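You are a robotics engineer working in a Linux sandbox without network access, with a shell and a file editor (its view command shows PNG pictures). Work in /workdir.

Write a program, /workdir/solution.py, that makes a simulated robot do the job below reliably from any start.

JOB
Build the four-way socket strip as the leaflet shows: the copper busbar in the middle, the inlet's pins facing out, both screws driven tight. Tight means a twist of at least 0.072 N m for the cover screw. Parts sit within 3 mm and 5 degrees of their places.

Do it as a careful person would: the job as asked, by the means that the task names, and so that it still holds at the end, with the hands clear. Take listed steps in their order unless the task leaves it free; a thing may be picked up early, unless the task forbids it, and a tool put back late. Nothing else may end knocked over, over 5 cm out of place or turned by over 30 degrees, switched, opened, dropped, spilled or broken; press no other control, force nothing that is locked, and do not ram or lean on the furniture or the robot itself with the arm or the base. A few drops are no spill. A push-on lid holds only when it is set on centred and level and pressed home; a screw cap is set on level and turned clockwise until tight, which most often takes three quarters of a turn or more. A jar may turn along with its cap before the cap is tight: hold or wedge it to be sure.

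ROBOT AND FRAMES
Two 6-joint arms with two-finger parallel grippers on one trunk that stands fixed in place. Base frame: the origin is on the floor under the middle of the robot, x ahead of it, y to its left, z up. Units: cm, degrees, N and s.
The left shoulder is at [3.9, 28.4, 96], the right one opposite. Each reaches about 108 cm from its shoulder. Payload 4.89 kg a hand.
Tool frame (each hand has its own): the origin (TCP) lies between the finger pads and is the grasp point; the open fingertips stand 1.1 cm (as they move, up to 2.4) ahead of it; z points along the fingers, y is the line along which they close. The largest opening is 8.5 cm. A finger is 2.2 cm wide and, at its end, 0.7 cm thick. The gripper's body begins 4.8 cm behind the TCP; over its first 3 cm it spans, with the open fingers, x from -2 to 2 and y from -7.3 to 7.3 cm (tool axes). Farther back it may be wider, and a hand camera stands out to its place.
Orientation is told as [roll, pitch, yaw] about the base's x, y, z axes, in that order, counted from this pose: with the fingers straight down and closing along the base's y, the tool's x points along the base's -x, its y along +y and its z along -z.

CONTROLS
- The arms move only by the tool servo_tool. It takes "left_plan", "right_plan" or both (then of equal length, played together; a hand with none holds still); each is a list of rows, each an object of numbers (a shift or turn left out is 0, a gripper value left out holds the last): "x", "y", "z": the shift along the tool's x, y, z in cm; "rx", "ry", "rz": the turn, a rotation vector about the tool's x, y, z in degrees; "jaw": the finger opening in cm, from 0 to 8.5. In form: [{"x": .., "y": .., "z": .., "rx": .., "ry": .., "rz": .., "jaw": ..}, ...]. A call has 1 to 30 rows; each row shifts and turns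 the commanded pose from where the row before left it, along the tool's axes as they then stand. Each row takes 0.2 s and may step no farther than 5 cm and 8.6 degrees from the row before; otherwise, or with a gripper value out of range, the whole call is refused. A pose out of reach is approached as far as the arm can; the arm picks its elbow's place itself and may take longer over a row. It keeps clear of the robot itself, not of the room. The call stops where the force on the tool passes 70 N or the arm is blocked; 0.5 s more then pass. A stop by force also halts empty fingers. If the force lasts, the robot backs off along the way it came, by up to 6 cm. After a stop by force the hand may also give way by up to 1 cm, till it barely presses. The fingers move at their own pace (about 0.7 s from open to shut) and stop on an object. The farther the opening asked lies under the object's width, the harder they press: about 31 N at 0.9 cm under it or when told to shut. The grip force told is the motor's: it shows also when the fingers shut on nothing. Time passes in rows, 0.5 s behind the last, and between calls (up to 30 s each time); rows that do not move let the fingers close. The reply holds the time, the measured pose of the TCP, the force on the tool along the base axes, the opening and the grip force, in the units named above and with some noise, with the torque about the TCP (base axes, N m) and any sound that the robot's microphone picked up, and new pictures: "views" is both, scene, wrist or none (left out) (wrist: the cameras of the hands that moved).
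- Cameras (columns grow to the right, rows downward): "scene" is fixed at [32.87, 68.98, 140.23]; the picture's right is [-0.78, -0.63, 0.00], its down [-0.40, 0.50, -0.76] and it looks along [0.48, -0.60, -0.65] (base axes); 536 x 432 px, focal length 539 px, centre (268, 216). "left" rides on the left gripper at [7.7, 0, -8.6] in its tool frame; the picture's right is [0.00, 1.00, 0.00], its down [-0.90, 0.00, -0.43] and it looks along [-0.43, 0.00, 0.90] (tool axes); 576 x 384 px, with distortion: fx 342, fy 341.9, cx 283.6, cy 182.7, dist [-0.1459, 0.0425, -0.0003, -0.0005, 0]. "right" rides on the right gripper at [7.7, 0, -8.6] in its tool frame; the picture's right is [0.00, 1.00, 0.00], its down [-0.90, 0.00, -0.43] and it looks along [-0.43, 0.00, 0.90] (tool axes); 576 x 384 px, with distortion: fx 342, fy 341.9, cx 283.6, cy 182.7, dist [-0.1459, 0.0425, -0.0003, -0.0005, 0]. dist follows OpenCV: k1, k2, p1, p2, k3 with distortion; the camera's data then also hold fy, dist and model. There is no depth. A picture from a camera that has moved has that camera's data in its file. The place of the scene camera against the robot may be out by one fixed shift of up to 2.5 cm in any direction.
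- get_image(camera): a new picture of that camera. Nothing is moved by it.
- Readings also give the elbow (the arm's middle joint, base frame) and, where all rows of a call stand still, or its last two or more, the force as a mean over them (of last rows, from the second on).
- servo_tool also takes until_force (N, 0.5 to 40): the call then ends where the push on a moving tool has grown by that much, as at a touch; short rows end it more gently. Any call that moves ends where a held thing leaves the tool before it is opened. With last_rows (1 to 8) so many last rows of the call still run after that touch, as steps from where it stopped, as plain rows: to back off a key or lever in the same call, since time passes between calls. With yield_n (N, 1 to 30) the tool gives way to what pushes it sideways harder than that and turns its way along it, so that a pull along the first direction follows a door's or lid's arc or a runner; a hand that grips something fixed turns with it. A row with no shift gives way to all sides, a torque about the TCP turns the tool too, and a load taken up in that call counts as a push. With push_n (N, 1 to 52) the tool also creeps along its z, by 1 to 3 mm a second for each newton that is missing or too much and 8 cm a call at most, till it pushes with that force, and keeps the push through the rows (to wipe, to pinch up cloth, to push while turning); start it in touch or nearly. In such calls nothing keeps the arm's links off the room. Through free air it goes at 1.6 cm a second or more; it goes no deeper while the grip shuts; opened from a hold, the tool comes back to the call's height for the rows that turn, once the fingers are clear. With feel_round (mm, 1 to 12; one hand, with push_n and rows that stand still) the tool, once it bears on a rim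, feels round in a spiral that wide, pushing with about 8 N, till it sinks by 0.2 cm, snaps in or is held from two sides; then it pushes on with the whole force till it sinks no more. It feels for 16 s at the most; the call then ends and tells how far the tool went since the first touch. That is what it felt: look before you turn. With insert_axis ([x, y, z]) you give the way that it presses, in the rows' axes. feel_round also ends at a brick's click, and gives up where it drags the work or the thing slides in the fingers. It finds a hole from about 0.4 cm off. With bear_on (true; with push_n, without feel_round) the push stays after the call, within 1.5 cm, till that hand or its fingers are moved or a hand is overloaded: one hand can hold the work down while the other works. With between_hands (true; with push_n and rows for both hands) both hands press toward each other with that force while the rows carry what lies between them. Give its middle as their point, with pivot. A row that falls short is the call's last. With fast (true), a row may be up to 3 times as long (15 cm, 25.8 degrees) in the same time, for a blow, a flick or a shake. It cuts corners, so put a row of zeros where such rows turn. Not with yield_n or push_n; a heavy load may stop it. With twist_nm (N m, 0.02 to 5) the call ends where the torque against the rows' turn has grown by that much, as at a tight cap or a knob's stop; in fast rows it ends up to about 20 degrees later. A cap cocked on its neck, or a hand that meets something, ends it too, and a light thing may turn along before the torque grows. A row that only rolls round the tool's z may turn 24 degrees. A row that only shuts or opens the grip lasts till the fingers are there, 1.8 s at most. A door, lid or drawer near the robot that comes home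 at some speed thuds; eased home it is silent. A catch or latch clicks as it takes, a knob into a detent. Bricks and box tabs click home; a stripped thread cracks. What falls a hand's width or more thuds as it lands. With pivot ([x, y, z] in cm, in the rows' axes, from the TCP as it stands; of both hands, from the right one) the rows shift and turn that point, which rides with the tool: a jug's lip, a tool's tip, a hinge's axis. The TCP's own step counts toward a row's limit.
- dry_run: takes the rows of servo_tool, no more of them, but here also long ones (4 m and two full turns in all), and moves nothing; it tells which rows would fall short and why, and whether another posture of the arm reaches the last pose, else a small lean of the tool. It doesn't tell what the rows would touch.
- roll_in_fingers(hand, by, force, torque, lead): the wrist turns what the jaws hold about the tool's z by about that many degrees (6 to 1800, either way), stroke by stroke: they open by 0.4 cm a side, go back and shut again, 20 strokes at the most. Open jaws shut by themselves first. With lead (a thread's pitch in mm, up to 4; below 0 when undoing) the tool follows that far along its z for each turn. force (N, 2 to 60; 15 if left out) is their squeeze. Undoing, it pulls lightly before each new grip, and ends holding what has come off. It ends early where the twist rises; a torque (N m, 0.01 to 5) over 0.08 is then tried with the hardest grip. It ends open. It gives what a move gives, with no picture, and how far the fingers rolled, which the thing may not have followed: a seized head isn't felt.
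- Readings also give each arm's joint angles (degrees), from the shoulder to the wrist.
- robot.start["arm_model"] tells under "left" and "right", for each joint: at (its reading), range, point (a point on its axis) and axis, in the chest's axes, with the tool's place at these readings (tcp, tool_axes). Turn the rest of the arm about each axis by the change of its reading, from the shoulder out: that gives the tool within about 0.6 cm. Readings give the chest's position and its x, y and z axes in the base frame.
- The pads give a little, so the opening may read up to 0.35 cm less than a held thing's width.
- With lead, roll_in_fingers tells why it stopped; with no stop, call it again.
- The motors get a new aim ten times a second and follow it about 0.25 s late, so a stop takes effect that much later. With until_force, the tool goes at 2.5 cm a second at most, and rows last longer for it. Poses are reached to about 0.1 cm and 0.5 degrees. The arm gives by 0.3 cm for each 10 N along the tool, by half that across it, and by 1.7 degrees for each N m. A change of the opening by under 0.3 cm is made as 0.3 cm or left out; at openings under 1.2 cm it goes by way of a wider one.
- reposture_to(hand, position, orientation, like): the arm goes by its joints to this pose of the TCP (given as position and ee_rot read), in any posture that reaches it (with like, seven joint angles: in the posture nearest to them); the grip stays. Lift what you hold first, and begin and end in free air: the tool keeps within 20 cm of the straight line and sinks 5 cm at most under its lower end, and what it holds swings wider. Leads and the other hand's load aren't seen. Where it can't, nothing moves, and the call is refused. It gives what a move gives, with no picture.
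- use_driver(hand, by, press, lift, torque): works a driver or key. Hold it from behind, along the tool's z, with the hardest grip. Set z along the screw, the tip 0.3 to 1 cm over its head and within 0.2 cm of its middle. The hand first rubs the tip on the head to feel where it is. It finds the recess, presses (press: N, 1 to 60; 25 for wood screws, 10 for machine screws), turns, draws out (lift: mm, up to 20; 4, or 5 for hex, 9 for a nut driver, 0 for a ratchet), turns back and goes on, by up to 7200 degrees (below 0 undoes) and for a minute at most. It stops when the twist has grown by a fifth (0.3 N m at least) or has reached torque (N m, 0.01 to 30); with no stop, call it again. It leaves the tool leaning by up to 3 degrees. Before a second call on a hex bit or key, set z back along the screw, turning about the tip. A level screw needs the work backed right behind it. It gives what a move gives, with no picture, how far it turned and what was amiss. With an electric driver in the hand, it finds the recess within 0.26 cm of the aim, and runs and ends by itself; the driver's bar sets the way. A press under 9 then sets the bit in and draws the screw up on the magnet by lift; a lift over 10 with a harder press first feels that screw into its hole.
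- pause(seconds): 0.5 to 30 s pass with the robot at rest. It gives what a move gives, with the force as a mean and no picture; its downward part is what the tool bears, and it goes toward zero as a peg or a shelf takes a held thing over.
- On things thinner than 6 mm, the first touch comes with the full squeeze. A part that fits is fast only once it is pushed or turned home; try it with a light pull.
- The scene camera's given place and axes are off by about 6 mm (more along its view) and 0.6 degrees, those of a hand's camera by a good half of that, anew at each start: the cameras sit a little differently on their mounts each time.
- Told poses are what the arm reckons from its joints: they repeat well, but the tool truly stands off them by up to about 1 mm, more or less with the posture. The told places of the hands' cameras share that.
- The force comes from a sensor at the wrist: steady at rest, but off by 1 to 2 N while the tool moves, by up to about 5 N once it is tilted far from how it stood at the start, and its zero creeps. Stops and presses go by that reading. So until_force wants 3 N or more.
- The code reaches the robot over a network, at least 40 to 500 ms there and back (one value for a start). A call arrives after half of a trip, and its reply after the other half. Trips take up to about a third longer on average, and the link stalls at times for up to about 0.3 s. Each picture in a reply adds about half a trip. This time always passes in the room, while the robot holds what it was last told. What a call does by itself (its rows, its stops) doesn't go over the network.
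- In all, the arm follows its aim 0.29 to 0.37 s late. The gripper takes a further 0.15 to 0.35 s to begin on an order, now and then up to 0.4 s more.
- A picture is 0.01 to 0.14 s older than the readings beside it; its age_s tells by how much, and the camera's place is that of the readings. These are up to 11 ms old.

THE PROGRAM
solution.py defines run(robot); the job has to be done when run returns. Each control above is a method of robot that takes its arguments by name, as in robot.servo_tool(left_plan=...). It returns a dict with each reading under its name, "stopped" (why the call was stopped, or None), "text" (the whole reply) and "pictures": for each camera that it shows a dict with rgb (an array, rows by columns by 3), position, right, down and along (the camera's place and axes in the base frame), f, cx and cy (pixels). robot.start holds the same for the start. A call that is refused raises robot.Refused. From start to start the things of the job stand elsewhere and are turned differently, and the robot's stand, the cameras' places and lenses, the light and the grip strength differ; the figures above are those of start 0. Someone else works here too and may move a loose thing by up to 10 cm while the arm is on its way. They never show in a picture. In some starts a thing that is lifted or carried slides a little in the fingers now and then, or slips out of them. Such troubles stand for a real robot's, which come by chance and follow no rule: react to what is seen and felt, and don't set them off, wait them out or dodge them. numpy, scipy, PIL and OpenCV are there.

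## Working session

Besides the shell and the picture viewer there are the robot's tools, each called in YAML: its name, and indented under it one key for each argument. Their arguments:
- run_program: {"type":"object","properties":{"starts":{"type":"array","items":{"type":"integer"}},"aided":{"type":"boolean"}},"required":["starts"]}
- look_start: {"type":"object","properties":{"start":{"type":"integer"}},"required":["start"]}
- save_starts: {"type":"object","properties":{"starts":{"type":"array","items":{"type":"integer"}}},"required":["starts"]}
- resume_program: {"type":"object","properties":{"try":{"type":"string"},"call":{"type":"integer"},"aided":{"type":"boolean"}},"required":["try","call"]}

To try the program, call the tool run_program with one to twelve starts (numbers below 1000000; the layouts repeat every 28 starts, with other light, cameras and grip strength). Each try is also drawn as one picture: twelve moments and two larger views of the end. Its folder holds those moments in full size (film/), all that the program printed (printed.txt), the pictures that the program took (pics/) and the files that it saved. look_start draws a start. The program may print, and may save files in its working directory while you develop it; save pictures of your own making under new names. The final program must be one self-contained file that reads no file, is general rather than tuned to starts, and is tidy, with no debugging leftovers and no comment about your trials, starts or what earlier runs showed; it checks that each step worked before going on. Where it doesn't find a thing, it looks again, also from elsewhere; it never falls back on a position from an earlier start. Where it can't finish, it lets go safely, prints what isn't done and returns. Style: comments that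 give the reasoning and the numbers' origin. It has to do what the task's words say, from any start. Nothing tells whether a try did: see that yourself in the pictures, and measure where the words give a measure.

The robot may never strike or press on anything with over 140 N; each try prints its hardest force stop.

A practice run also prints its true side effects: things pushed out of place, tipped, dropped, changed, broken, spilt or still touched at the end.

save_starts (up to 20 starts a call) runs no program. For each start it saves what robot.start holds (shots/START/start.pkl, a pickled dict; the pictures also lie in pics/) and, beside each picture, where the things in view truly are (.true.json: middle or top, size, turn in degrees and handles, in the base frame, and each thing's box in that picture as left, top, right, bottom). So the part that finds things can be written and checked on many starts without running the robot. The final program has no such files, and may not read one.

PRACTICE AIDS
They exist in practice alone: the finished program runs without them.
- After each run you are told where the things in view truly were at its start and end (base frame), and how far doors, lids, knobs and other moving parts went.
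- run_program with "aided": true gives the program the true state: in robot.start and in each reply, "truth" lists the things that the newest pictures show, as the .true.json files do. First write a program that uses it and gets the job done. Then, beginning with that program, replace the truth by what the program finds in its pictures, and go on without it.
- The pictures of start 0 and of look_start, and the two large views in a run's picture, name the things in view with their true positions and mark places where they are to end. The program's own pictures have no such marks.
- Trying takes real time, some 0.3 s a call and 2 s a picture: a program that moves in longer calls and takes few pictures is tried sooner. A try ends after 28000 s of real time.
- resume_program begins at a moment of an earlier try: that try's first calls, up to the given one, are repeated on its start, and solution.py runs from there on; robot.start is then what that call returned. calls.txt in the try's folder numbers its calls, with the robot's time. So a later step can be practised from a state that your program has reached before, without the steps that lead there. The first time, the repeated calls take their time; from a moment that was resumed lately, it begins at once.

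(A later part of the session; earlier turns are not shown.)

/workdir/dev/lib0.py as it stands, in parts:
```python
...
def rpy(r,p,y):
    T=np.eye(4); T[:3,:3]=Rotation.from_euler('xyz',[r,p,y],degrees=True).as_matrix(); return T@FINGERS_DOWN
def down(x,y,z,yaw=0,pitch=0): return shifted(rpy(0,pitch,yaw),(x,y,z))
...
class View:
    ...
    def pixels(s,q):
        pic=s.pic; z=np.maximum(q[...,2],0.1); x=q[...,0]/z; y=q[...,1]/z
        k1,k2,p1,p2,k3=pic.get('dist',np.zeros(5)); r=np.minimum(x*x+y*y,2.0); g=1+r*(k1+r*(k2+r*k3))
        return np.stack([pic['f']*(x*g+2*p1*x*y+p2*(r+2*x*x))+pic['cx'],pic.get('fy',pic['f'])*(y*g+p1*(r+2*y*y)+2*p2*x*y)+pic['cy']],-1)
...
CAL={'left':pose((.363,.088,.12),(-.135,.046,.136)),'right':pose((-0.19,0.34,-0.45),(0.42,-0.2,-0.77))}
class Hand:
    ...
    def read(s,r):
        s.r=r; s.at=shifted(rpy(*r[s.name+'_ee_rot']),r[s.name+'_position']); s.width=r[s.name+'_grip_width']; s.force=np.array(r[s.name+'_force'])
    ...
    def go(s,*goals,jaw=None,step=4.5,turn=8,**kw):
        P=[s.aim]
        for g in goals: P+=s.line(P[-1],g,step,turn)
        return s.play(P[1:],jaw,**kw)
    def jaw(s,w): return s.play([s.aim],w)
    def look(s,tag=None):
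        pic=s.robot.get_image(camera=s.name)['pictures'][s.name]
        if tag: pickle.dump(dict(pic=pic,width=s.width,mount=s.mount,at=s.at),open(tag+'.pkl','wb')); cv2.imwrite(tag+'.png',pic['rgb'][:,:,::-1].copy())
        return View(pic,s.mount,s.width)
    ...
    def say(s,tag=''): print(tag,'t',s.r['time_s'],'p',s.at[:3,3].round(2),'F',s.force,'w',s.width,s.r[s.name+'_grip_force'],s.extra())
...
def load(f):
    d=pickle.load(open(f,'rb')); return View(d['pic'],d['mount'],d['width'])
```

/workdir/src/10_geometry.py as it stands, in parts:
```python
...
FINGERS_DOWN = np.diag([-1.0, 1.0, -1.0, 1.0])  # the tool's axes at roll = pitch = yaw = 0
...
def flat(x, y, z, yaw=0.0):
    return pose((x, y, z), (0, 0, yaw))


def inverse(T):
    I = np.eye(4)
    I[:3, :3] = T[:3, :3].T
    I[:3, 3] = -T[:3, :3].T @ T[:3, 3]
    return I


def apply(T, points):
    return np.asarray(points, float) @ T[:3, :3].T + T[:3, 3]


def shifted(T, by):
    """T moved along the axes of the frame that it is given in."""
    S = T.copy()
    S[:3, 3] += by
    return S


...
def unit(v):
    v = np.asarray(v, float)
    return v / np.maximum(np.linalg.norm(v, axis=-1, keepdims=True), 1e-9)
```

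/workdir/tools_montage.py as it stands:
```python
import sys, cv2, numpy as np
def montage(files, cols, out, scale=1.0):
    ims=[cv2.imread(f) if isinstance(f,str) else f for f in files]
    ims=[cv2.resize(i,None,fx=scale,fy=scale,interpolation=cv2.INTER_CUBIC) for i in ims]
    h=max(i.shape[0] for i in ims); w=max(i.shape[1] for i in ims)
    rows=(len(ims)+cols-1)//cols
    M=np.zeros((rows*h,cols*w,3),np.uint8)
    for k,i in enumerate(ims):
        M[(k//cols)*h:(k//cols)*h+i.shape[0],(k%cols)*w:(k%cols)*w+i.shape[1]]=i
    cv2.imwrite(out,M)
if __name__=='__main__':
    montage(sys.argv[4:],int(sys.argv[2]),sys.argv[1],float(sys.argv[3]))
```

```bash
cd /workdir/runs/011_start0; cut -c1-170 printed.txt | head -42; python3 ../../tools_montage.py ../../tmp/m.png 3 1 b3.png b4.png b5.png b6.png off0.png off0.15.png off-0.1.png off0.25.png end.png
```

```text
bus [85.8, 28.816, 74.0, -0.0, 0.0, -4.315] 0.7377819548872181
down t 11.2 p [85.82 28.84 77.42] F [ 0.2 -0.4  0.7] w 1.96 0.1 []
shut t 13.3 p [85.83 28.84 77.45] F [ 0.1 -0.4  0.8] w 0.16 24.6 []
up t 15.3 p [85.8  28.81 82.49] F [ 0.3  0.  -0.8] w 0.16 23.4 []
inhand [0.051, 0.012, -0.003, -1.323, 0.009, 0.176] 0.6111111111111112
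base [76.835, 6.567, 74.029, -0.048, -0.015, -95.32] 0.9808917197452229
rep [-0.047  0.022  0.375]
rep [-0.047  0.032  0.385]
rep [-0.057  0.032  0.395]
rep [-0.037  0.022  0.425]
rep [-0.047  0.022  0.395]
rep [-0.067  0.022  0.395]
rep2 [-0.007 -0.018  0.405]
rep2 [-0.037  0.002  0.355]
rep2 [-0.037  0.032  0.345]
rep2 [-0.017  0.052  0.385]
rep2 [-0.057  0.032  0.445]
rep2 [-0.007  0.072  0.345]
rep3 0.02 [0.003 0.082 0.375]
rep3 0.04 [0.013 0.062 0.375]
rep3 0.06 [0.053 0.102 0.365]
rep3 0.08 [0.053 0.132 0.365]
rep3 0.1 [0.073 0.062 0.345]
rep3 -0.05 [-0.067 -0.018  0.365]
rep4 0.02 [0.013 0.072 0.395]
rep4 0.04 [0.003 0.062 0.395]
rep4 0.06 [0.053 0.132 0.415]
rep4 0.08 [0.053 0.102 0.415]
rep4 0.1 [0.103 0.162 0.405]
rep4 -0.05 [-0.047  0.022  0.415]
settle (4, array([-0.027, -0.028, -0.015]))
off 0 t 82.9 p [76.35  1.79 77.87] F [ 0.7 -0.4  1.1] w 0.16 24.8 ["stopped in row 17 (left hand): the force on the tool changed by as much as was asked; the commanded po
   rel [0.031, 0.018, -0.615, -0.123, -0.094, -0.023]
   seen [4.935, 0.012, 0.337, -0.329, 0.014, 0.386] 0.9632183908045977 0.4418604651162791 base moved [-0.008, -0.033, 0.01, -0.03, -0.013, -0.047]
settle (4, array([ 0.028, -0.044,  0.044]))
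off 0.05 t 98.0 p [76.39  1.77 77.86] F [-0.9  0.3  1.3] w 0.16 24.2 ["stopped in row 17 (left hand): the force on the tool changed by as much as was asked; the commanded
   rel [0.049, 0.114, -0.635, 0.177, 0.005, 0.122]
   seen [4.901, 0.043, 0.345, -0.152, 0.207, 0.374] 0.9440715883668904 0.6212121212121212 base moved [0.013, -0.02, 0.006, -0.011, -0.009, -0.091]
settle (4, array([0.008, 0.051, 0.018]))
off 0.1 t 113.1 p [76.38  1.83 77.87] F [-0.2 -0.4  0.3] w 0.16 24.4 ["stopped in row 17 (left hand): the force on the tool changed by as much as was asked; the commanded
   rel [-0.023, 0.126, -0.632, 0.177, 0.005, 0.214]
   seen [4.86, 0.043, 0.338, -0.137, 0.2, 0.352] 0.945823927765237 0.6111111111111112 base moved [-0.003, 0.003, -0.004, -0.0, 0.0, 0.006]
```

View /workdir/tmp/m.png

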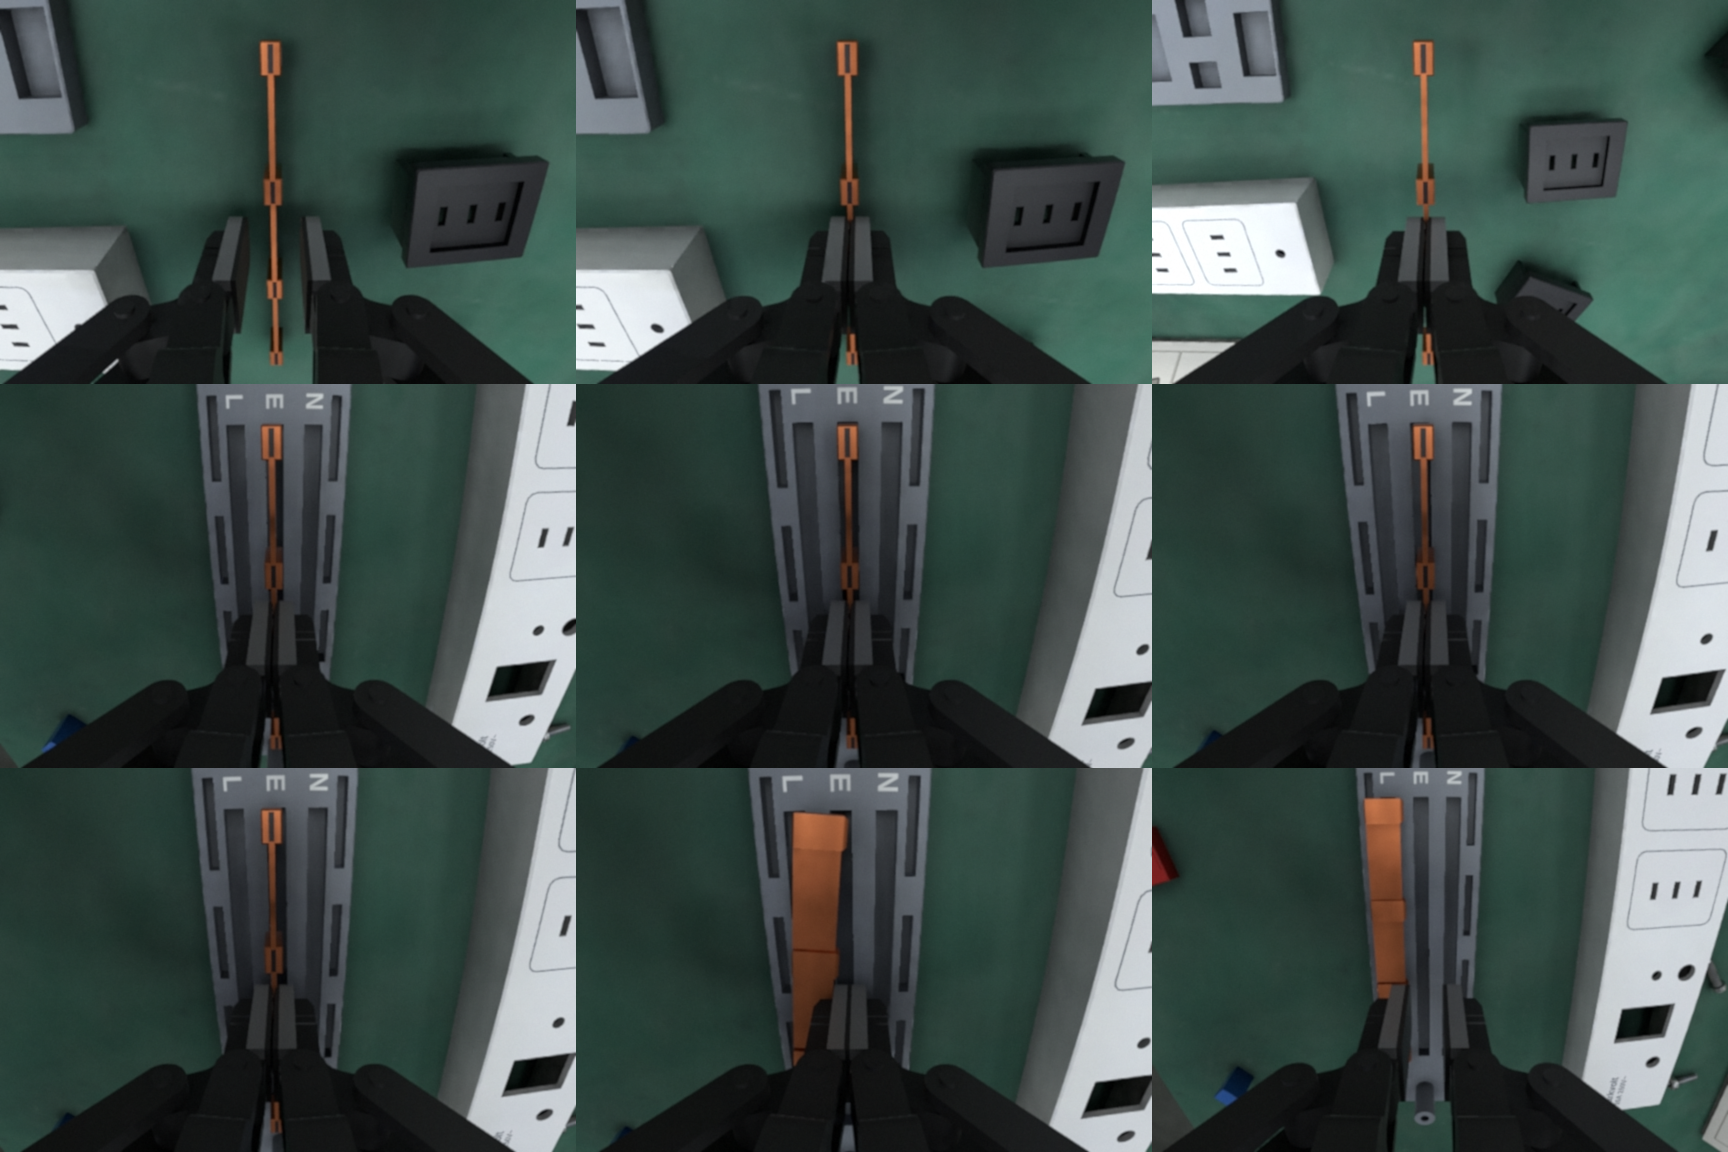

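```bash
cd /workdir/runs/011_start0; tail -16 calls.txt | cut -c1-300; ls pics | tail -5; python3 - <<'E'
import cv2
ims=[cv2.imread(f+'.png')[150:330,200:350] for f in ('b4','b5','b6','off0','off0.05','off0.1','off0.15','off-0.1','off0.25')]
import numpy as np
cv2.imwrite('/workdir/tmp/m.png',cv2.resize(np.hstack(ims),None,fx=1.4,fy=1.4,interpolation=cv2.INTER_CUBIC))
E
```

```text
82 146.7 s servo_tool
83 148.5 s servo_tool
84 150.3 s servo_tool
85 154.7 s servo_tool
86 155.1 s get_image
87 156.6 s servo_tool
88 158.4 s servo_tool
89 160.2 s servo_tool
90 162.1 s servo_tool
91 163.9 s servo_tool
92 165.7 s servo_tool
93 184.1 s servo_tool
94 184.4 s get_image
95 186.8 s servo_tool
96 188.2 s servo_tool
97 188.5 s get_image
110_left.png
120_left.json
120_left.png
123_left.json
123_left.png
```

View /workdir/tmp/m.png

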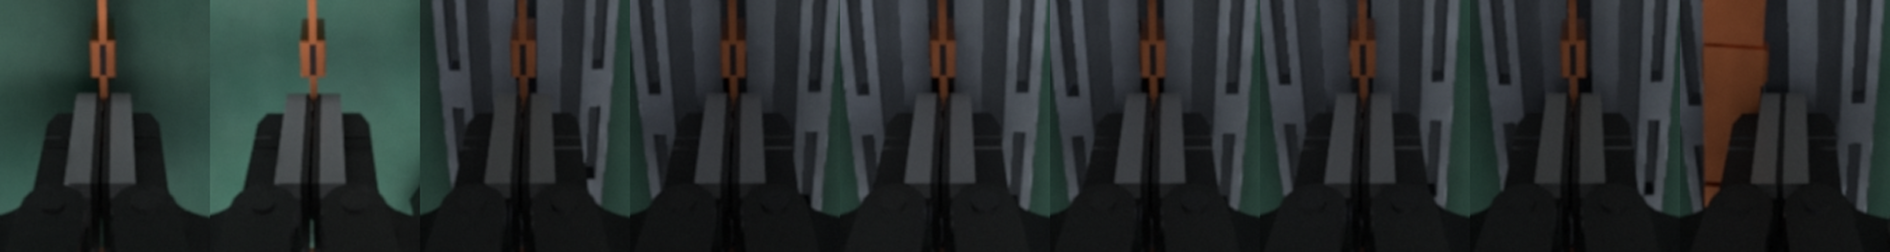

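```bash
cd /workdir; cat > dev/e2.py <<'E'
def run(robot):
    np.set_printoptions(suppress=True,precision=3,linewidth=150)
    L=Hand(robot,'left'); L.say('start'); L.look('a')
    for k in range(8):
        L.go(shifted(L.aim,(0,0,-.12)),step=.06,until_force=5); L.say('d'); L.look(f'd{k}')
        if L.r['stopped']: break
E
cat src/10_geometry.py src/20_shapes.py dev/lib0.py dev/e2.py > solution.py
```

```text
(no output)
```

resume_program:
  try: "011_start0"
  call: 84

```text
start 0: the program ran to its end; ended at 168 s after 17 calls; force stops 0; side effects: none; picture: runs/012_start0/film.png
truly, at the start (base frame, cm): strip base middle [76.9, 6.6, 75.7], turned -95.0 degrees; brass busbar middle [64.5, 37.6, 75.2], turned -92.0 degrees; copper busbar middle [85.8, 28.8, 74.8], turned 176.0 degrees; brass busbar middle [68.1, 37.6, 75.2], turned -92.0 degrees; socket insert middle [80.8, 46.0, 75.1], turned 136.0 degrees; safety shutter middle [67.9, -41.9, 74.5], turned -32.0 degrees; socket insert middle [84.9, 36.0, 75.1], turned 180.0 degrees; safety shutter middle [62.6, 7.9, 74.5], turned -84.0 degrees; socket insert middle [68.8, 16.4, 75.1], turned 10.0 degrees; safety shutter middle [105.0, -25.4, 74.5], turned -93.0 degrees; socket insert middle [94.5, 35.2, 75.1], turned -29.0 degrees; safety shutter middle [76.5, -22.0, 74.5], turned -64.0 degrees; power inlet middle [69.5, -35.9, 75.2], turned -32.0 degrees; overload cutout middle [81.6, -24.0, 75.8], turned 178.0 degrees; surge block middle [62.7, -6.9, 75.1], turned 127.0 degrees; rocker unit middle [61.2, -27.6, 75.9], turned -62.0 degrees
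truly, at the end (base frame, cm): strip base middle [76.9, 6.6, 75.7], turned -95.0 degrees; brass busbar middle [64.5, 37.6, 75.2], turned -92.0 degrees; copper busbar middle [75.3, 1.9, 75.4], turned 79.0 degrees; brass busbar middle [68.1, 37.6, 75.2], turned -92.0 degrees; socket insert middle [80.8, 46.0, 75.1], turned 136.0 degrees; safety shutter middle [67.9, -41.9, 74.5], turned -32.0 degrees; socket insert middle [84.9, 36.0, 75.1], turned 180.0 degrees; safety shutter middle [62.6, 7.9, 74.5], turned -84.0 degrees; socket insert middle [68.8, 16.4, 75.1], turned 10.0 degrees; safety shutter middle [105.0, -25.4, 74.5], turned -93.0 degrees; socket insert middle [94.5, 35.2, 75.1], turned -29.0 degrees; safety shutter middle [76.5, -22.0, 74.5], turned -64.0 degrees; power inlet middle [69.5, -35.9, 75.2], turned -32.0 degrees; surge block middle [62.7, -6.9, 75.1], turned 127.0 degrees; rocker unit middle [61.2, -27.6, 75.9], turned -62.0 degrees; pilot lens middle [68.6, -17.5, 75.8], turned 27.0 degrees
start t 150.3 p [76.53  1.84 78.84] F [ 0.3 -0.4  0.5] w 0.0 24.8 []
d t 152.5 p [76.51  1.84 78.71] F [ 0.1 -0.1  0.4] w 0.0 24.8 []
d t 154.7 p [76.51  1.83 78.53] F [-0.2 -0.3  0.2] w 0.0 24.3 []
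d t 156.9 p [76.51  1.82 78.43] F [ 0.2 -0.2  0.4] w 0.0 25.4 []
d t 159.0 p [76.5   1.84 78.34] F [ 0.5 -0.1  1.1] w 0.0 24.8 []
d t 161.2 p [76.51  1.83 78.24] F [ 0.7 -0.2  0.8] w 0.0 24.6 []
d t 163.4 p [76.58  1.89 78.05] F [ 0.3 -0.5  0.4] w 0.0 24.8 []
d t 165.6 p [76.56  1.89 77.95] F [ 0.2 -0.3  0.5] w 0.0 24.7 []
d t 167.8 p [76.58  1.89 77.84] F [ 0.2 -0.2  0.8] w 0.0 24.9 []
```

```bash
cd /workdir; sed -n 74,84p runs/011_start0/calls.txt; cat > dev/e2.py <<'E'
def run(robot):
    np.set_printoptions(suppress=True,precision=3,linewidth=150)
    L=Hand(robot,'left'); L.say('start'); L.look('a')
    for k in range(8):
        L.go(shifted(L.aim,(0,0,1.5)),L.aim,step=1); L.say('d'); L.look(f'd{k}')
        if L.width<.05: break
E
cat src/10_geometry.py src/20_shapes.py dev/lib0.py dev/e2.py > solution.py
```

```text
74 133.7 s servo_tool
75 135.5 s servo_tool
76 137.3 s servo_tool
77 139.8 s servo_tool
78 140.2 s get_image
79 141.6 s servo_tool
80 143.3 s servo_tool
81 145.1 s servo_tool
82 146.7 s servo_tool
83 148.5 s servo_tool
84 150.3 s servo_tool
```

resume_program:
  try: "011_start0"
  call: 80

```text
start 0: the program ran to its end; ended at 149 s after 5 calls; force stops 0; side effects: none; picture: runs/013_start0/film.png
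truly, at the start (base frame, cm): strip base middle [76.9, 6.6, 75.7], turned -95.0 degrees; brass busbar middle [64.5, 37.6, 75.2], turned -92.0 degrees; copper busbar middle [85.8, 28.8, 74.8], turned 176.0 degrees; brass busbar middle [68.1, 37.6, 75.2], turned -92.0 degrees; socket insert middle [80.8, 46.0, 75.1], turned 136.0 degrees; safety shutter middle [67.9, -41.9, 74.5], turned -32.0 degrees; socket insert middle [84.9, 36.0, 75.1], turned 180.0 degrees; safety shutter middle [62.6, 7.9, 74.5], turned -84.0 degrees; socket insert middle [68.8, 16.4, 75.1], turned 10.0 degrees; safety shutter middle [105.0, -25.4, 74.5], turned -93.0 degrees; socket insert middle [94.5, 35.2, 75.1], turned -29.0 degrees; safety shutter middle [76.5, -22.0, 74.5], turned -64.0 degrees; power inlet middle [69.5, -35.9, 75.2], turned -32.0 degrees; overload cutout middle [81.6, -24.0, 75.8], turned 178.0 degrees; surge block middle [62.7, -6.9, 75.1], turned 127.0 degrees; rocker unit middle [61.2, -27.6, 75.9], turned -62.0 degrees
truly, at the end (base frame, cm): strip base middle [76.9, 6.6, 75.7], turned -95.0 degrees; brass busbar middle [64.5, 37.6, 75.2], turned -92.0 degrees; copper busbar middle [77.3, 1.8, 75.4], turned 87.0 degrees; brass busbar middle [68.1, 37.6, 75.2], turned -92.0 degrees; socket insert middle [80.8, 46.0, 75.1], turned 136.0 degrees; safety shutter middle [67.9, -41.9, 74.5], turned -32.0 degrees; socket insert middle [84.9, 36.0, 75.1], turned 180.0 degrees; safety shutter middle [62.6, 7.9, 74.5], turned -84.0 degrees; socket insert middle [68.8, 16.4, 75.1], turned 10.0 degrees; safety shutter middle [105.0, -25.4, 74.5], turned -93.0 degrees; socket insert middle [94.5, 35.2, 75.1], turned -29.0 degrees; safety shutter middle [76.5, -22.0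, 74.5], turned -64.0 degrees; power inlet middle [69.5, -35.9, 75.2], turned -32.0 degrees; surge block middle [62.7, -6.9, 75.1], turned 127.0 degrees; rocker unit middle [61.2, -27.6, 75.9], turned -62.0 degrees; pilot lens middle [68.6, -17.5, 75.8], turned 27.0 degrees
start t 143.3 p [76.51  1.84 78.86] F [ 0.  -0.3  0.7] w 0.16 24.0 []
d t 145.7 p [76.48  1.85 78.78] F [-0.3  0.  -0.2] w 0.16 24.0 []
d t 148.0 p [76.47  1.84 78.8 ] F [-0.1 -0.5  0. ] w 0.0 24.9 ['stopped in row 4 (left hand): the held thing left the tool; the commanded pose is now the measured one']
```

```bash
cd /workdir
cat > dev/meas1.py <<'E'
exec(open('/workdir/src/10_geometry.py').read()); exec(open('/workdir/src/20_shapes.py').read()); exec(open('/workdir/dev/lib0.py').read())
def V(f):
    d=pickle.load(open(f'/workdir/runs/{f}.pkl','rb')); return View(d['pic'],np.eye(4),8.5)
def ray(v,uv,D):
    p=v.pic; K=np.array([[p['f'],0,p['cx']],[0,p['fy'],p['cy']],[0,0,1]]); n=cv2.undistortPoints(np.array([[uv]],float),K,np.array(p['dist']))[0,0]
    T=v.told@D; return T[:3,3],unit(T[:3,:3]@[*n,1])
def tri(obs,D):
    A=np.zeros((3,3)); b=np.zeros(3)
    for v,uv in obs:
        o,d=ray(v,uv,D); M=np.eye(3)-np.outer(d,d); A+=M; b+=M@o
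    return np.linalg.solve(A,b)
def onz(v,uv,z,D):
    o,d=ray(v,uv,D); return o+d*(z-o[2])/d[2]
if __name__=='__main__':
    D=CAL['right']; d0,d1,d2,b,c=[V('010_start0/'+n) for n in ('drv_0','drv_1','drv_2','blk_0','cov_1')]
    print('top',tri([(d0,(276,309)),(d1,(271,243)),(d2,(274,238))],D))
    print('hole',tri([(d0,(278,250)),(d1,(272,138)),(d2,(275,129))],D))
    for uv in ((224,140),(265,100),(327,133),(268,56)): print(onz(d1,uv,80,D),onz(d1,uv,74,D))
    for uv in ((208,147),(363,147),(355,215),(214,215),(246,183),(321,183)): print(onz(b,uv,75.2,D))
    for uv in ((162,122),(140,137),(235,202),(258,207)): print(onz(c,uv,74.3,D))
E
python3 dev/meas1.py
```

```text
top [ 79.18512474 -38.94256274  89.14893886]
hole [ 79.07955804 -39.02382866  79.49633173]
[ 75.2258898  -40.70740272  80.        ] [ 77.62118497 -48.43690178  74.        ]
[ 76.02513974 -34.56169625  80.        ] [ 78.68851246 -40.2298553   74.        ]
[ 82.26192466 -35.36176686  80.        ] [ 87.01718612 -41.29827872  74.        ]
[ 74.3127584  -30.86403954  80.        ] [ 76.40177889 -35.29196238  74.        ]
[ 85.78980116 -27.30022628  75.2       ]
[ 85.69855186 -18.61724558  75.2       ]
[ 90.66154918 -18.44842652  75.2       ]
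[ 90.77686627 -27.51859921  75.2       ]
[ 88.23254071 -25.29405378  75.2       ]
[ 88.18077754 -20.81329242  75.2       ]
[ 93.64760825 -11.39411655  74.3       ]
[ 95.75317886 -11.22800503  74.3       ]
[94.47159327 -2.83182511 74.3       ]
[93.29115751 -1.44925744 74.3       ]
```

```bash
cd /workdir; cat >> dev/lib0.py <<'E'
def aimcam(target,dist,yaw=0,pitch=0):
    T=rpy(0,pitch,yaw); cam=np.array(target)-T[:3,:3]@np.array([-.43,0,.903])*dist
    return shifted(T,cam-T[:3,:3]@np.array([7.7,0,-8.6]))
E
cat > dev/e3.py <<'E'
def run(robot):
    np.set_printoptions(suppress=True,precision=3,linewidth=150)
    L,R=Hand(robot,'left'),Hand(robot,'right')
    L.go(down(55,45,100))
    R.go(down(70,-15,98))
    for k,(yaw,pitch,dist) in enumerate(((20,-10,19),(60,-20,19),(-15,-25,19))):
        R.go(aimcam((94.7,-11.3,74.3),dist,yaw,pitch)); R.say('look'); R.look(f'screw{k}')
    # screw block
    R.go(down(88.2,-14.5,84),jaw=0); R.go(down(88.2,-16.5,76.8)); R.go(down(88.2,-18.5,76.8),step=.1,until_force=12); R.say('screwblock'); R.look('sb')
    R.go(down(88.2,-16.5,76.8),down(88.2,-16.5,98))
    # driver
    R.go(down(79.13,-38.98,98,0),jaw=5); R.look('dr0'); R.go(down(79.13,-38.98,92,0)); R.look('dr1'); R.go(down(79.13,-38.98,87,0),step=.5,until_force=6); R.look('dr2')
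    R.jaw(0); R.say('driver grip'); R.look('dr3'); G=R.aim.copy()
    R.go(shifted(G,(0,0,9)),step=1); R.say('driver lifted'); R.look('dr4')
    R.go(down(68,-10,98,0))
    L.go(down(66,10,92,-80,-55)); L.say('L'); L.look('dr5'); L.go(down(66,4,84,-80,-45)); L.look('dr6'); L.go(down(66,10,92,-80,-55)); L.go(down(55,45,100))
    R.go(shifted(G,(0,0,9))); R.look('dr7'); R.go(shifted(G,(0,0,4.5)),step=.2,until_force=6); R.say('in'); R.go(shifted(G,(0,0,-.3)),step=.3,until_force=6); R.say('in2')
    R.go(shifted(R.aim,(-1.5,0,0)),step=.1,until_force=6); R.say('lean'); R.look('dr8'); R.go(G)
    R.jaw(5); R.go(shifted(G,(0,0,9))); R.look('dr9')
    R.go(down(78,-26,97,0)); R.go(down(78,-31,84,-90,-45),jaw=0); R.go(down(78,-32,79,-90,-45)); R.go(down(78,-36,79,-90,-45),step=.1,until_force=12); R.say('driver block'); R.look('db')
    R.go(down(78,-30,84,-90,-45),down(60,-45,104))
    # rack
    L.go(down(68,25,84),jaw=0); L.go(down(68,26.5,76.7)); L.go(down(68,29.5,76.7),step=.1,until_force=12); L.say('rack'); L.go(down(68,26,76.7),down(68,26,86))
    # base
    base=flat(76.835,6.567,74,-95.3); g=base@shifted(FINGERS_DOWN,(0,0,2.35))
    L.go(shifted(g,(0,0,6)),jaw=7); L.go(g); L.jaw(4.7); L.say('base grip'); L.go(shifted(g,(0,0,4)),step=1); robot.pause(seconds=1); L.jaw(4.7); L.say('base lifted'); L.look('bl')
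    h=flat(76,2,74,-60)@shifted(FINGERS_DOWN,(0,0,2.35))
    h=flat(76.5,-1,74,-90)@shifted(FINGERS_DOWN,(0,0,2.35))
    L.go(shifted(h,(0,0,4))); L.go(shifted(h,(0,0,.4))); L.go(shifted(h,(0,0,-.3)),step=.08,until_force=5); L.say('base down'); L.jaw(7); L.go(shifted(h,(0,0,10)))
E
cat src/10_geometry.py src/20_shapes.py dev/lib0.py dev/e3.py > solution.py
```

```text
(no output)
```

run_program:
  starts: [0]

```text
start 0: the program ran to its end; ended at 131 s after 63 calls; force stops 1, the hardest at 86 N; side effects: none; picture: runs/014_start0/film.png
truly, at the start (base frame, cm): strip base middle [76.9, 6.6, 75.7], turned -95.0 degrees; brass busbar middle [64.5, 37.6, 75.2], turned -92.0 degrees; copper busbar middle [85.8, 28.8, 74.8], turned 176.0 degrees; brass busbar middle [68.1, 37.6, 75.2], turned -92.0 degrees; socket insert middle [80.8, 46.0, 75.1], turned 136.0 degrees; safety shutter middle [67.9, -41.9, 74.5], turned -32.0 degrees; socket insert middle [84.9, 36.0, 75.1], turned 180.0 degrees; safety shutter middle [62.6, 7.9, 74.5], turned -84.0 degrees; socket insert middle [68.8, 16.4, 75.1], turned 10.0 degrees; safety shutter middle [105.0, -25.4, 74.5], turned -93.0 degrees; socket insert middle [94.5, 35.2, 75.1], turned -29.0 degrees; safety shutter middle [76.5, -22.0, 74.5], turned -64.0 degrees; power inlet middle [69.5, -35.9, 75.2], turned -32.0 degrees; overload cutout middle [81.6, -24.0, 75.8], turned 178.0 degrees; surge block middle [62.7, -6.9, 75.1], turned 127.0 degrees; rocker unit middle [61.2, -27.6, 75.9], turned -62.0 degrees
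truly, at the end (base frame, cm): strip base middle [76.5, -1.0, 75.7], turned -90.0 degrees; brass busbar middle [64.4, 38.4, 75.2], turned -90.0 degrees; copper busbar middle [85.8, 28.8, 74.8], turned 176.0 degrees; brass busbar middle [68.0, 38.4, 75.2], turned -90.0 degrees; socket insert middle [80.8, 46.0, 75.1], turned 136.0 degrees; safety shutter middle [67.9, -41.9, 74.5], turned -32.0 degrees; socket insert middle [84.9, 36.0, 75.1], turned 180.0 degrees; safety shutter middle [62.6, 7.9, 74.5], turned -84.0 degrees; socket insert middle [68.8, 16.4, 75.1], turned 10.0 degrees; safety shutter middle [105.0, -25.4, 74.5], turned -93.0 degrees; socket insert middle [94.5, 35.2, 75.1], turned -29.0 degrees; safety shutter middle [76.5, -22.0, 74.5], turned -64.0 degrees; power inlet middle [69.5, -35.9, 75.2], turned -32.0 degrees; overload cutout middle [81.6, -24.0, 75.8], turned 178.0 degrees; surge block middle [62.7, -6.9, 75.1], turned 127.0 degrees; rocker unit middle [61.2, -27.6, 75.9], turned -62.0 degrees
look t 6.5 p [ 92.76 -11.93  82.7 ] F [ 0.7 -0.7  0.8] w 8.52 0.1 []
look t 9.3 p [ 92.94 -14.16  82.19] F [ 1.7 -1.4  0.1] w 8.52 0.1 []
look t 13.0 p [ 90.79 -10.24  81.92] F [ 1.2 -0.9  1.1] w 8.52 0.2 []
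screwblock t 19.9 p [ 88.21 -16.06  79.44] F [-0.3 -0.3  3.6] w 0.6 0.1 ['stops so far: 1, the hardest at 86 N', "stopped in row 10 (right hand): the force on the tool changed by as much as was asked; the commanded pose now lies on the row's line, as far along as the tool got"]
driver grip t 33.5 p [ 79.15 -38.75  87.16] F [ 0.6 -2.4  1.6] w 2.56 30.3 ['stops so far: 1, the hardest at 86 N']
driver lifted t 36.9 p [ 79.17 -38.64  96.14] F [ 0.7 -0.9 -1.5] w 2.56 30.4 ['stops so far: 1, the hardest at 86 N']
L t 43.3 p [66.01  9.93 91.99] F [ 2.9  1.2 -0.1] w 8.52 0.0 ['stops so far: 1, the hardest at 86 N']
in t 60.8 p [ 79.12 -38.56  91.93] F [ 0.1 -0.3  0.5] w 2.56 31.2 ['stops so far: 1, the hardest at 86 N', "stopped in row 23 (right hand): the force on the tool changed by as much as was asked; the commanded pose now lies on the row's line, as far along as the tool got"]
in2 t 62.3 p [ 79.13 -38.55  91.93] F [-0.3 -0.7  0.8] w 2.56 30.9 ['stops so far: 1, the hardest at 86 N', "stopped in row 3 (right hand): the force on the tool changed by as much as was asked; the commanded pose now lies on the row's line, as far along as the tool got"]
lean t 67.2 p [ 77.67 -38.6   91.92] F [ 0.8 -0.4  0.2] w 2.56 30.7 ['stops so far: 1, the hardest at 86 N']
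driver block t 92.4 p [ 78.02 -36.07  78.99] F [-1.5  2.7  1.6] w 0.0 22.6 ['stops so far: 1, the hardest at 86 N']
rack t 108.0 p [68.03 29.49 76.81] F [ 1.  -3.6  2.8] w 0.0 25.1 ['stops so far: 1, the hardest at 86 N']
base grip t 116.4 p [76.83  6.55 76.38] F [ 0.4 -0.7 -0.2] w 5.4 20.7 ['stops so far: 1, the hardest at 86 N']
base lifted t 121.3 p [76.82  6.56 80.37] F [ 0.1  0.  -2. ] w 5.4 21.3 ['stops so far: 1, the hardest at 86 N']
base down t 128.0 p [76.51 -1.   76.38] F [-0.6 -0.3  0.7] w 5.4 18.4 ['stops so far: 1, the hardest at 86 N', "stopped in row 9 (left hand): the force on the tool changed by as much as was asked; the commanded pose now lies on the row's line, as far along as the tool got"]
```

```bash
cd /workdir/runs/014_start0; python3 ../../tools_montage.py ../../tmp/m.png 4 0.8 screw0.png screw1.png screw2.png sb.png dr1.png dr3.png dr4.png dr5.png dr6.png dr7.png dr8.png dr9.png db.png bl.png; sed -n 8,16p calls.txt
```

```text
8 13.3 s get_image
9 15.5 s servo_tool
10 17.0 s servo_tool
11 19.9 s servo_tool
12 20.3 s get_image
13 22.7 s servo_tool
14 24.9 s servo_tool
15 25.3 s get_image
16 26.9 s servo_tool
```

View /workdir/tmp/m.png

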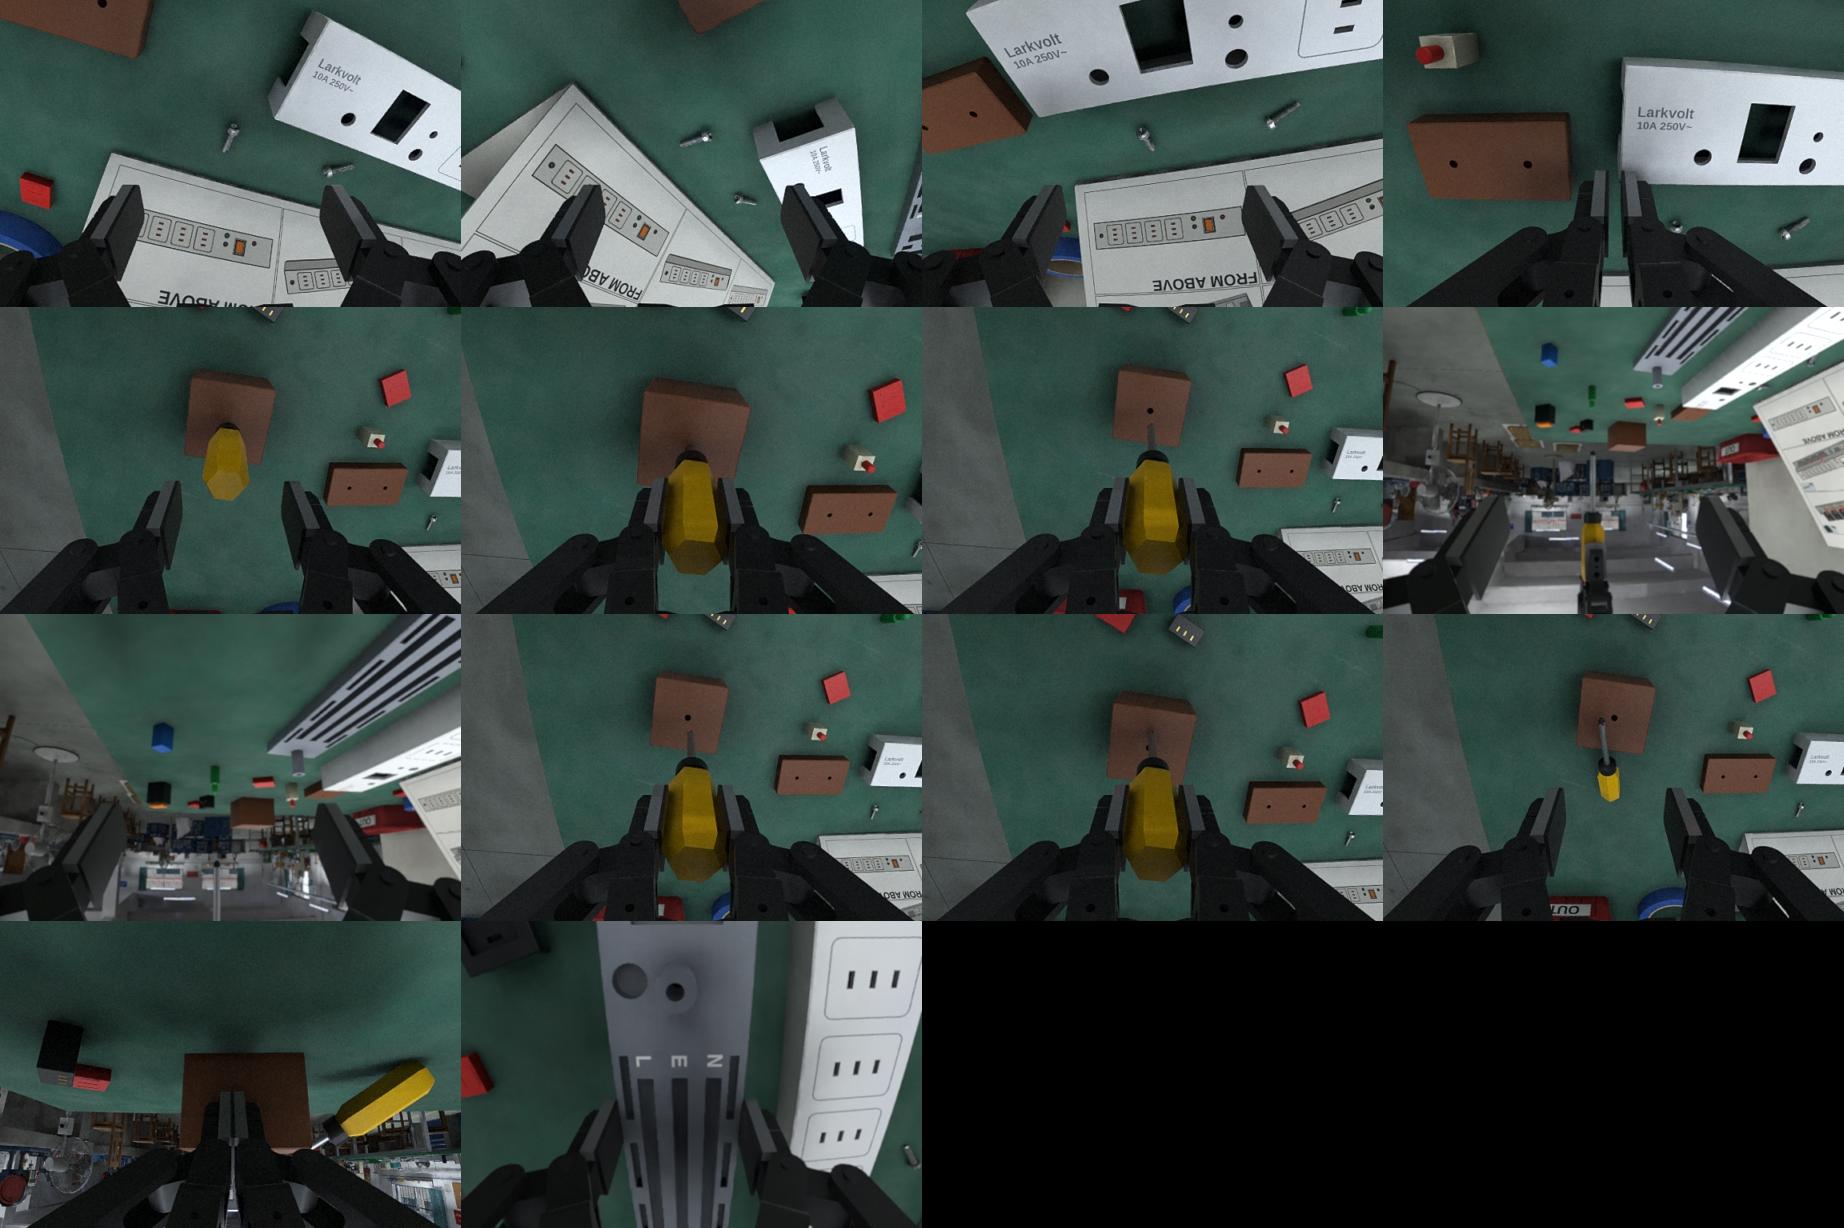

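```bash
cd /workdir
cat > dev/meas2.py <<'E'
exec(open('/workdir/dev/meas1.py').read().split("if __name__")[0])
import sys; sys.path.insert(0,'/workdir'); from tools_montage import montage
R='/workdir/runs/014_start0/'
def crop(v,P,D,half,k,g=.6):
    u=v.pixels(apply(inverse(v.told@D),np.array(P,float)))
    im=cv2.getRectSubPix(v.pic['rgb'][:,:,::-1].copy(),(2*half,2*half),(float(u[0]),float(u[1])))
    im=cv2.resize(im,None,fx=k,fy=k,interpolation=cv2.INTER_CUBIC); return np.clip(255*(im/255.)**g,0,255).astype(np.uint8)
def rectify(v,T,D,xr,yr,s=100,g=.6):
    X,Y=np.meshgrid(np.arange(*xr,1/s),np.arange(yr[1],yr[0],-1/s)); uv=v.pixels(apply(inverse(v.told@D)@T,np.stack([X,Y,0*X],-1))).astype(np.float32)
    im=cv2.remap(v.pic['rgb'][:,:,::-1].copy(),uv[...,0],uv[...,1],cv2.INTER_CUBIC); im=np.clip(255*(im/255.)**g,0,255).astype(np.uint8)
    for x in np.arange(np.ceil(xr[0]*2)/2,xr[1],.5):
        for y in np.arange(np.ceil(yr[0]*2)/2,yr[1],.5): cv2.circle(im,(int((x-xr[0])*s),int((yr[1]-y)*s)),1+(x==0 and y==0),(0,0,255),-1)
    return im
if __name__=='__main__':
    D=CAL['right']; vs=[load(R+f'screw{k}.pkl') for k in range(3)]
    l=[rectify(v,flat(94.7,-11.3,74.3,5),D,(-2,2),(-1.5,1.5)) for v in vs]+[rectify(v,flat(93.9,-2.1,74.3,131),D,(-2,2),(-1.5,1.5)) for v in vs]
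    v=load(R+'dr5.pkl'); l+=[cv2.resize(np.clip(255*(v.pic['rgb'][160:380,200:330,::-1]/255.)**.6,0,255).astype(np.uint8),None,fx=3,fy=3,interpolation=cv2.INTER_CUBIC)[:600]]
    v=load(R+'dr9.pkl'); l+=[cv2.resize(np.clip(255*(v.pic['rgb'][60:260,220:350,::-1]/255.)**.6,0,255).astype(np.uint8),None,fx=3,fy=3,interpolation=cv2.INTER_CUBIC)]
    v=load(R+'dr7.pkl'); l+=[cv2.resize(np.clip(255*(v.pic['rgb'][60:260,220:350,::-1]/255.)**.6,0,255).astype(np.uint8),None,fx=3,fy=3,interpolation=cv2.INTER_CUBIC)]
    cv2.imwrite('/workdir/tmp/m.png',np.hstack([np.vstack([np.hstack(l[:2]),np.hstack([l[3],l[5]])])]+l[6:]))
E
python3 dev/meas2.py
```

```text
(no output)
```

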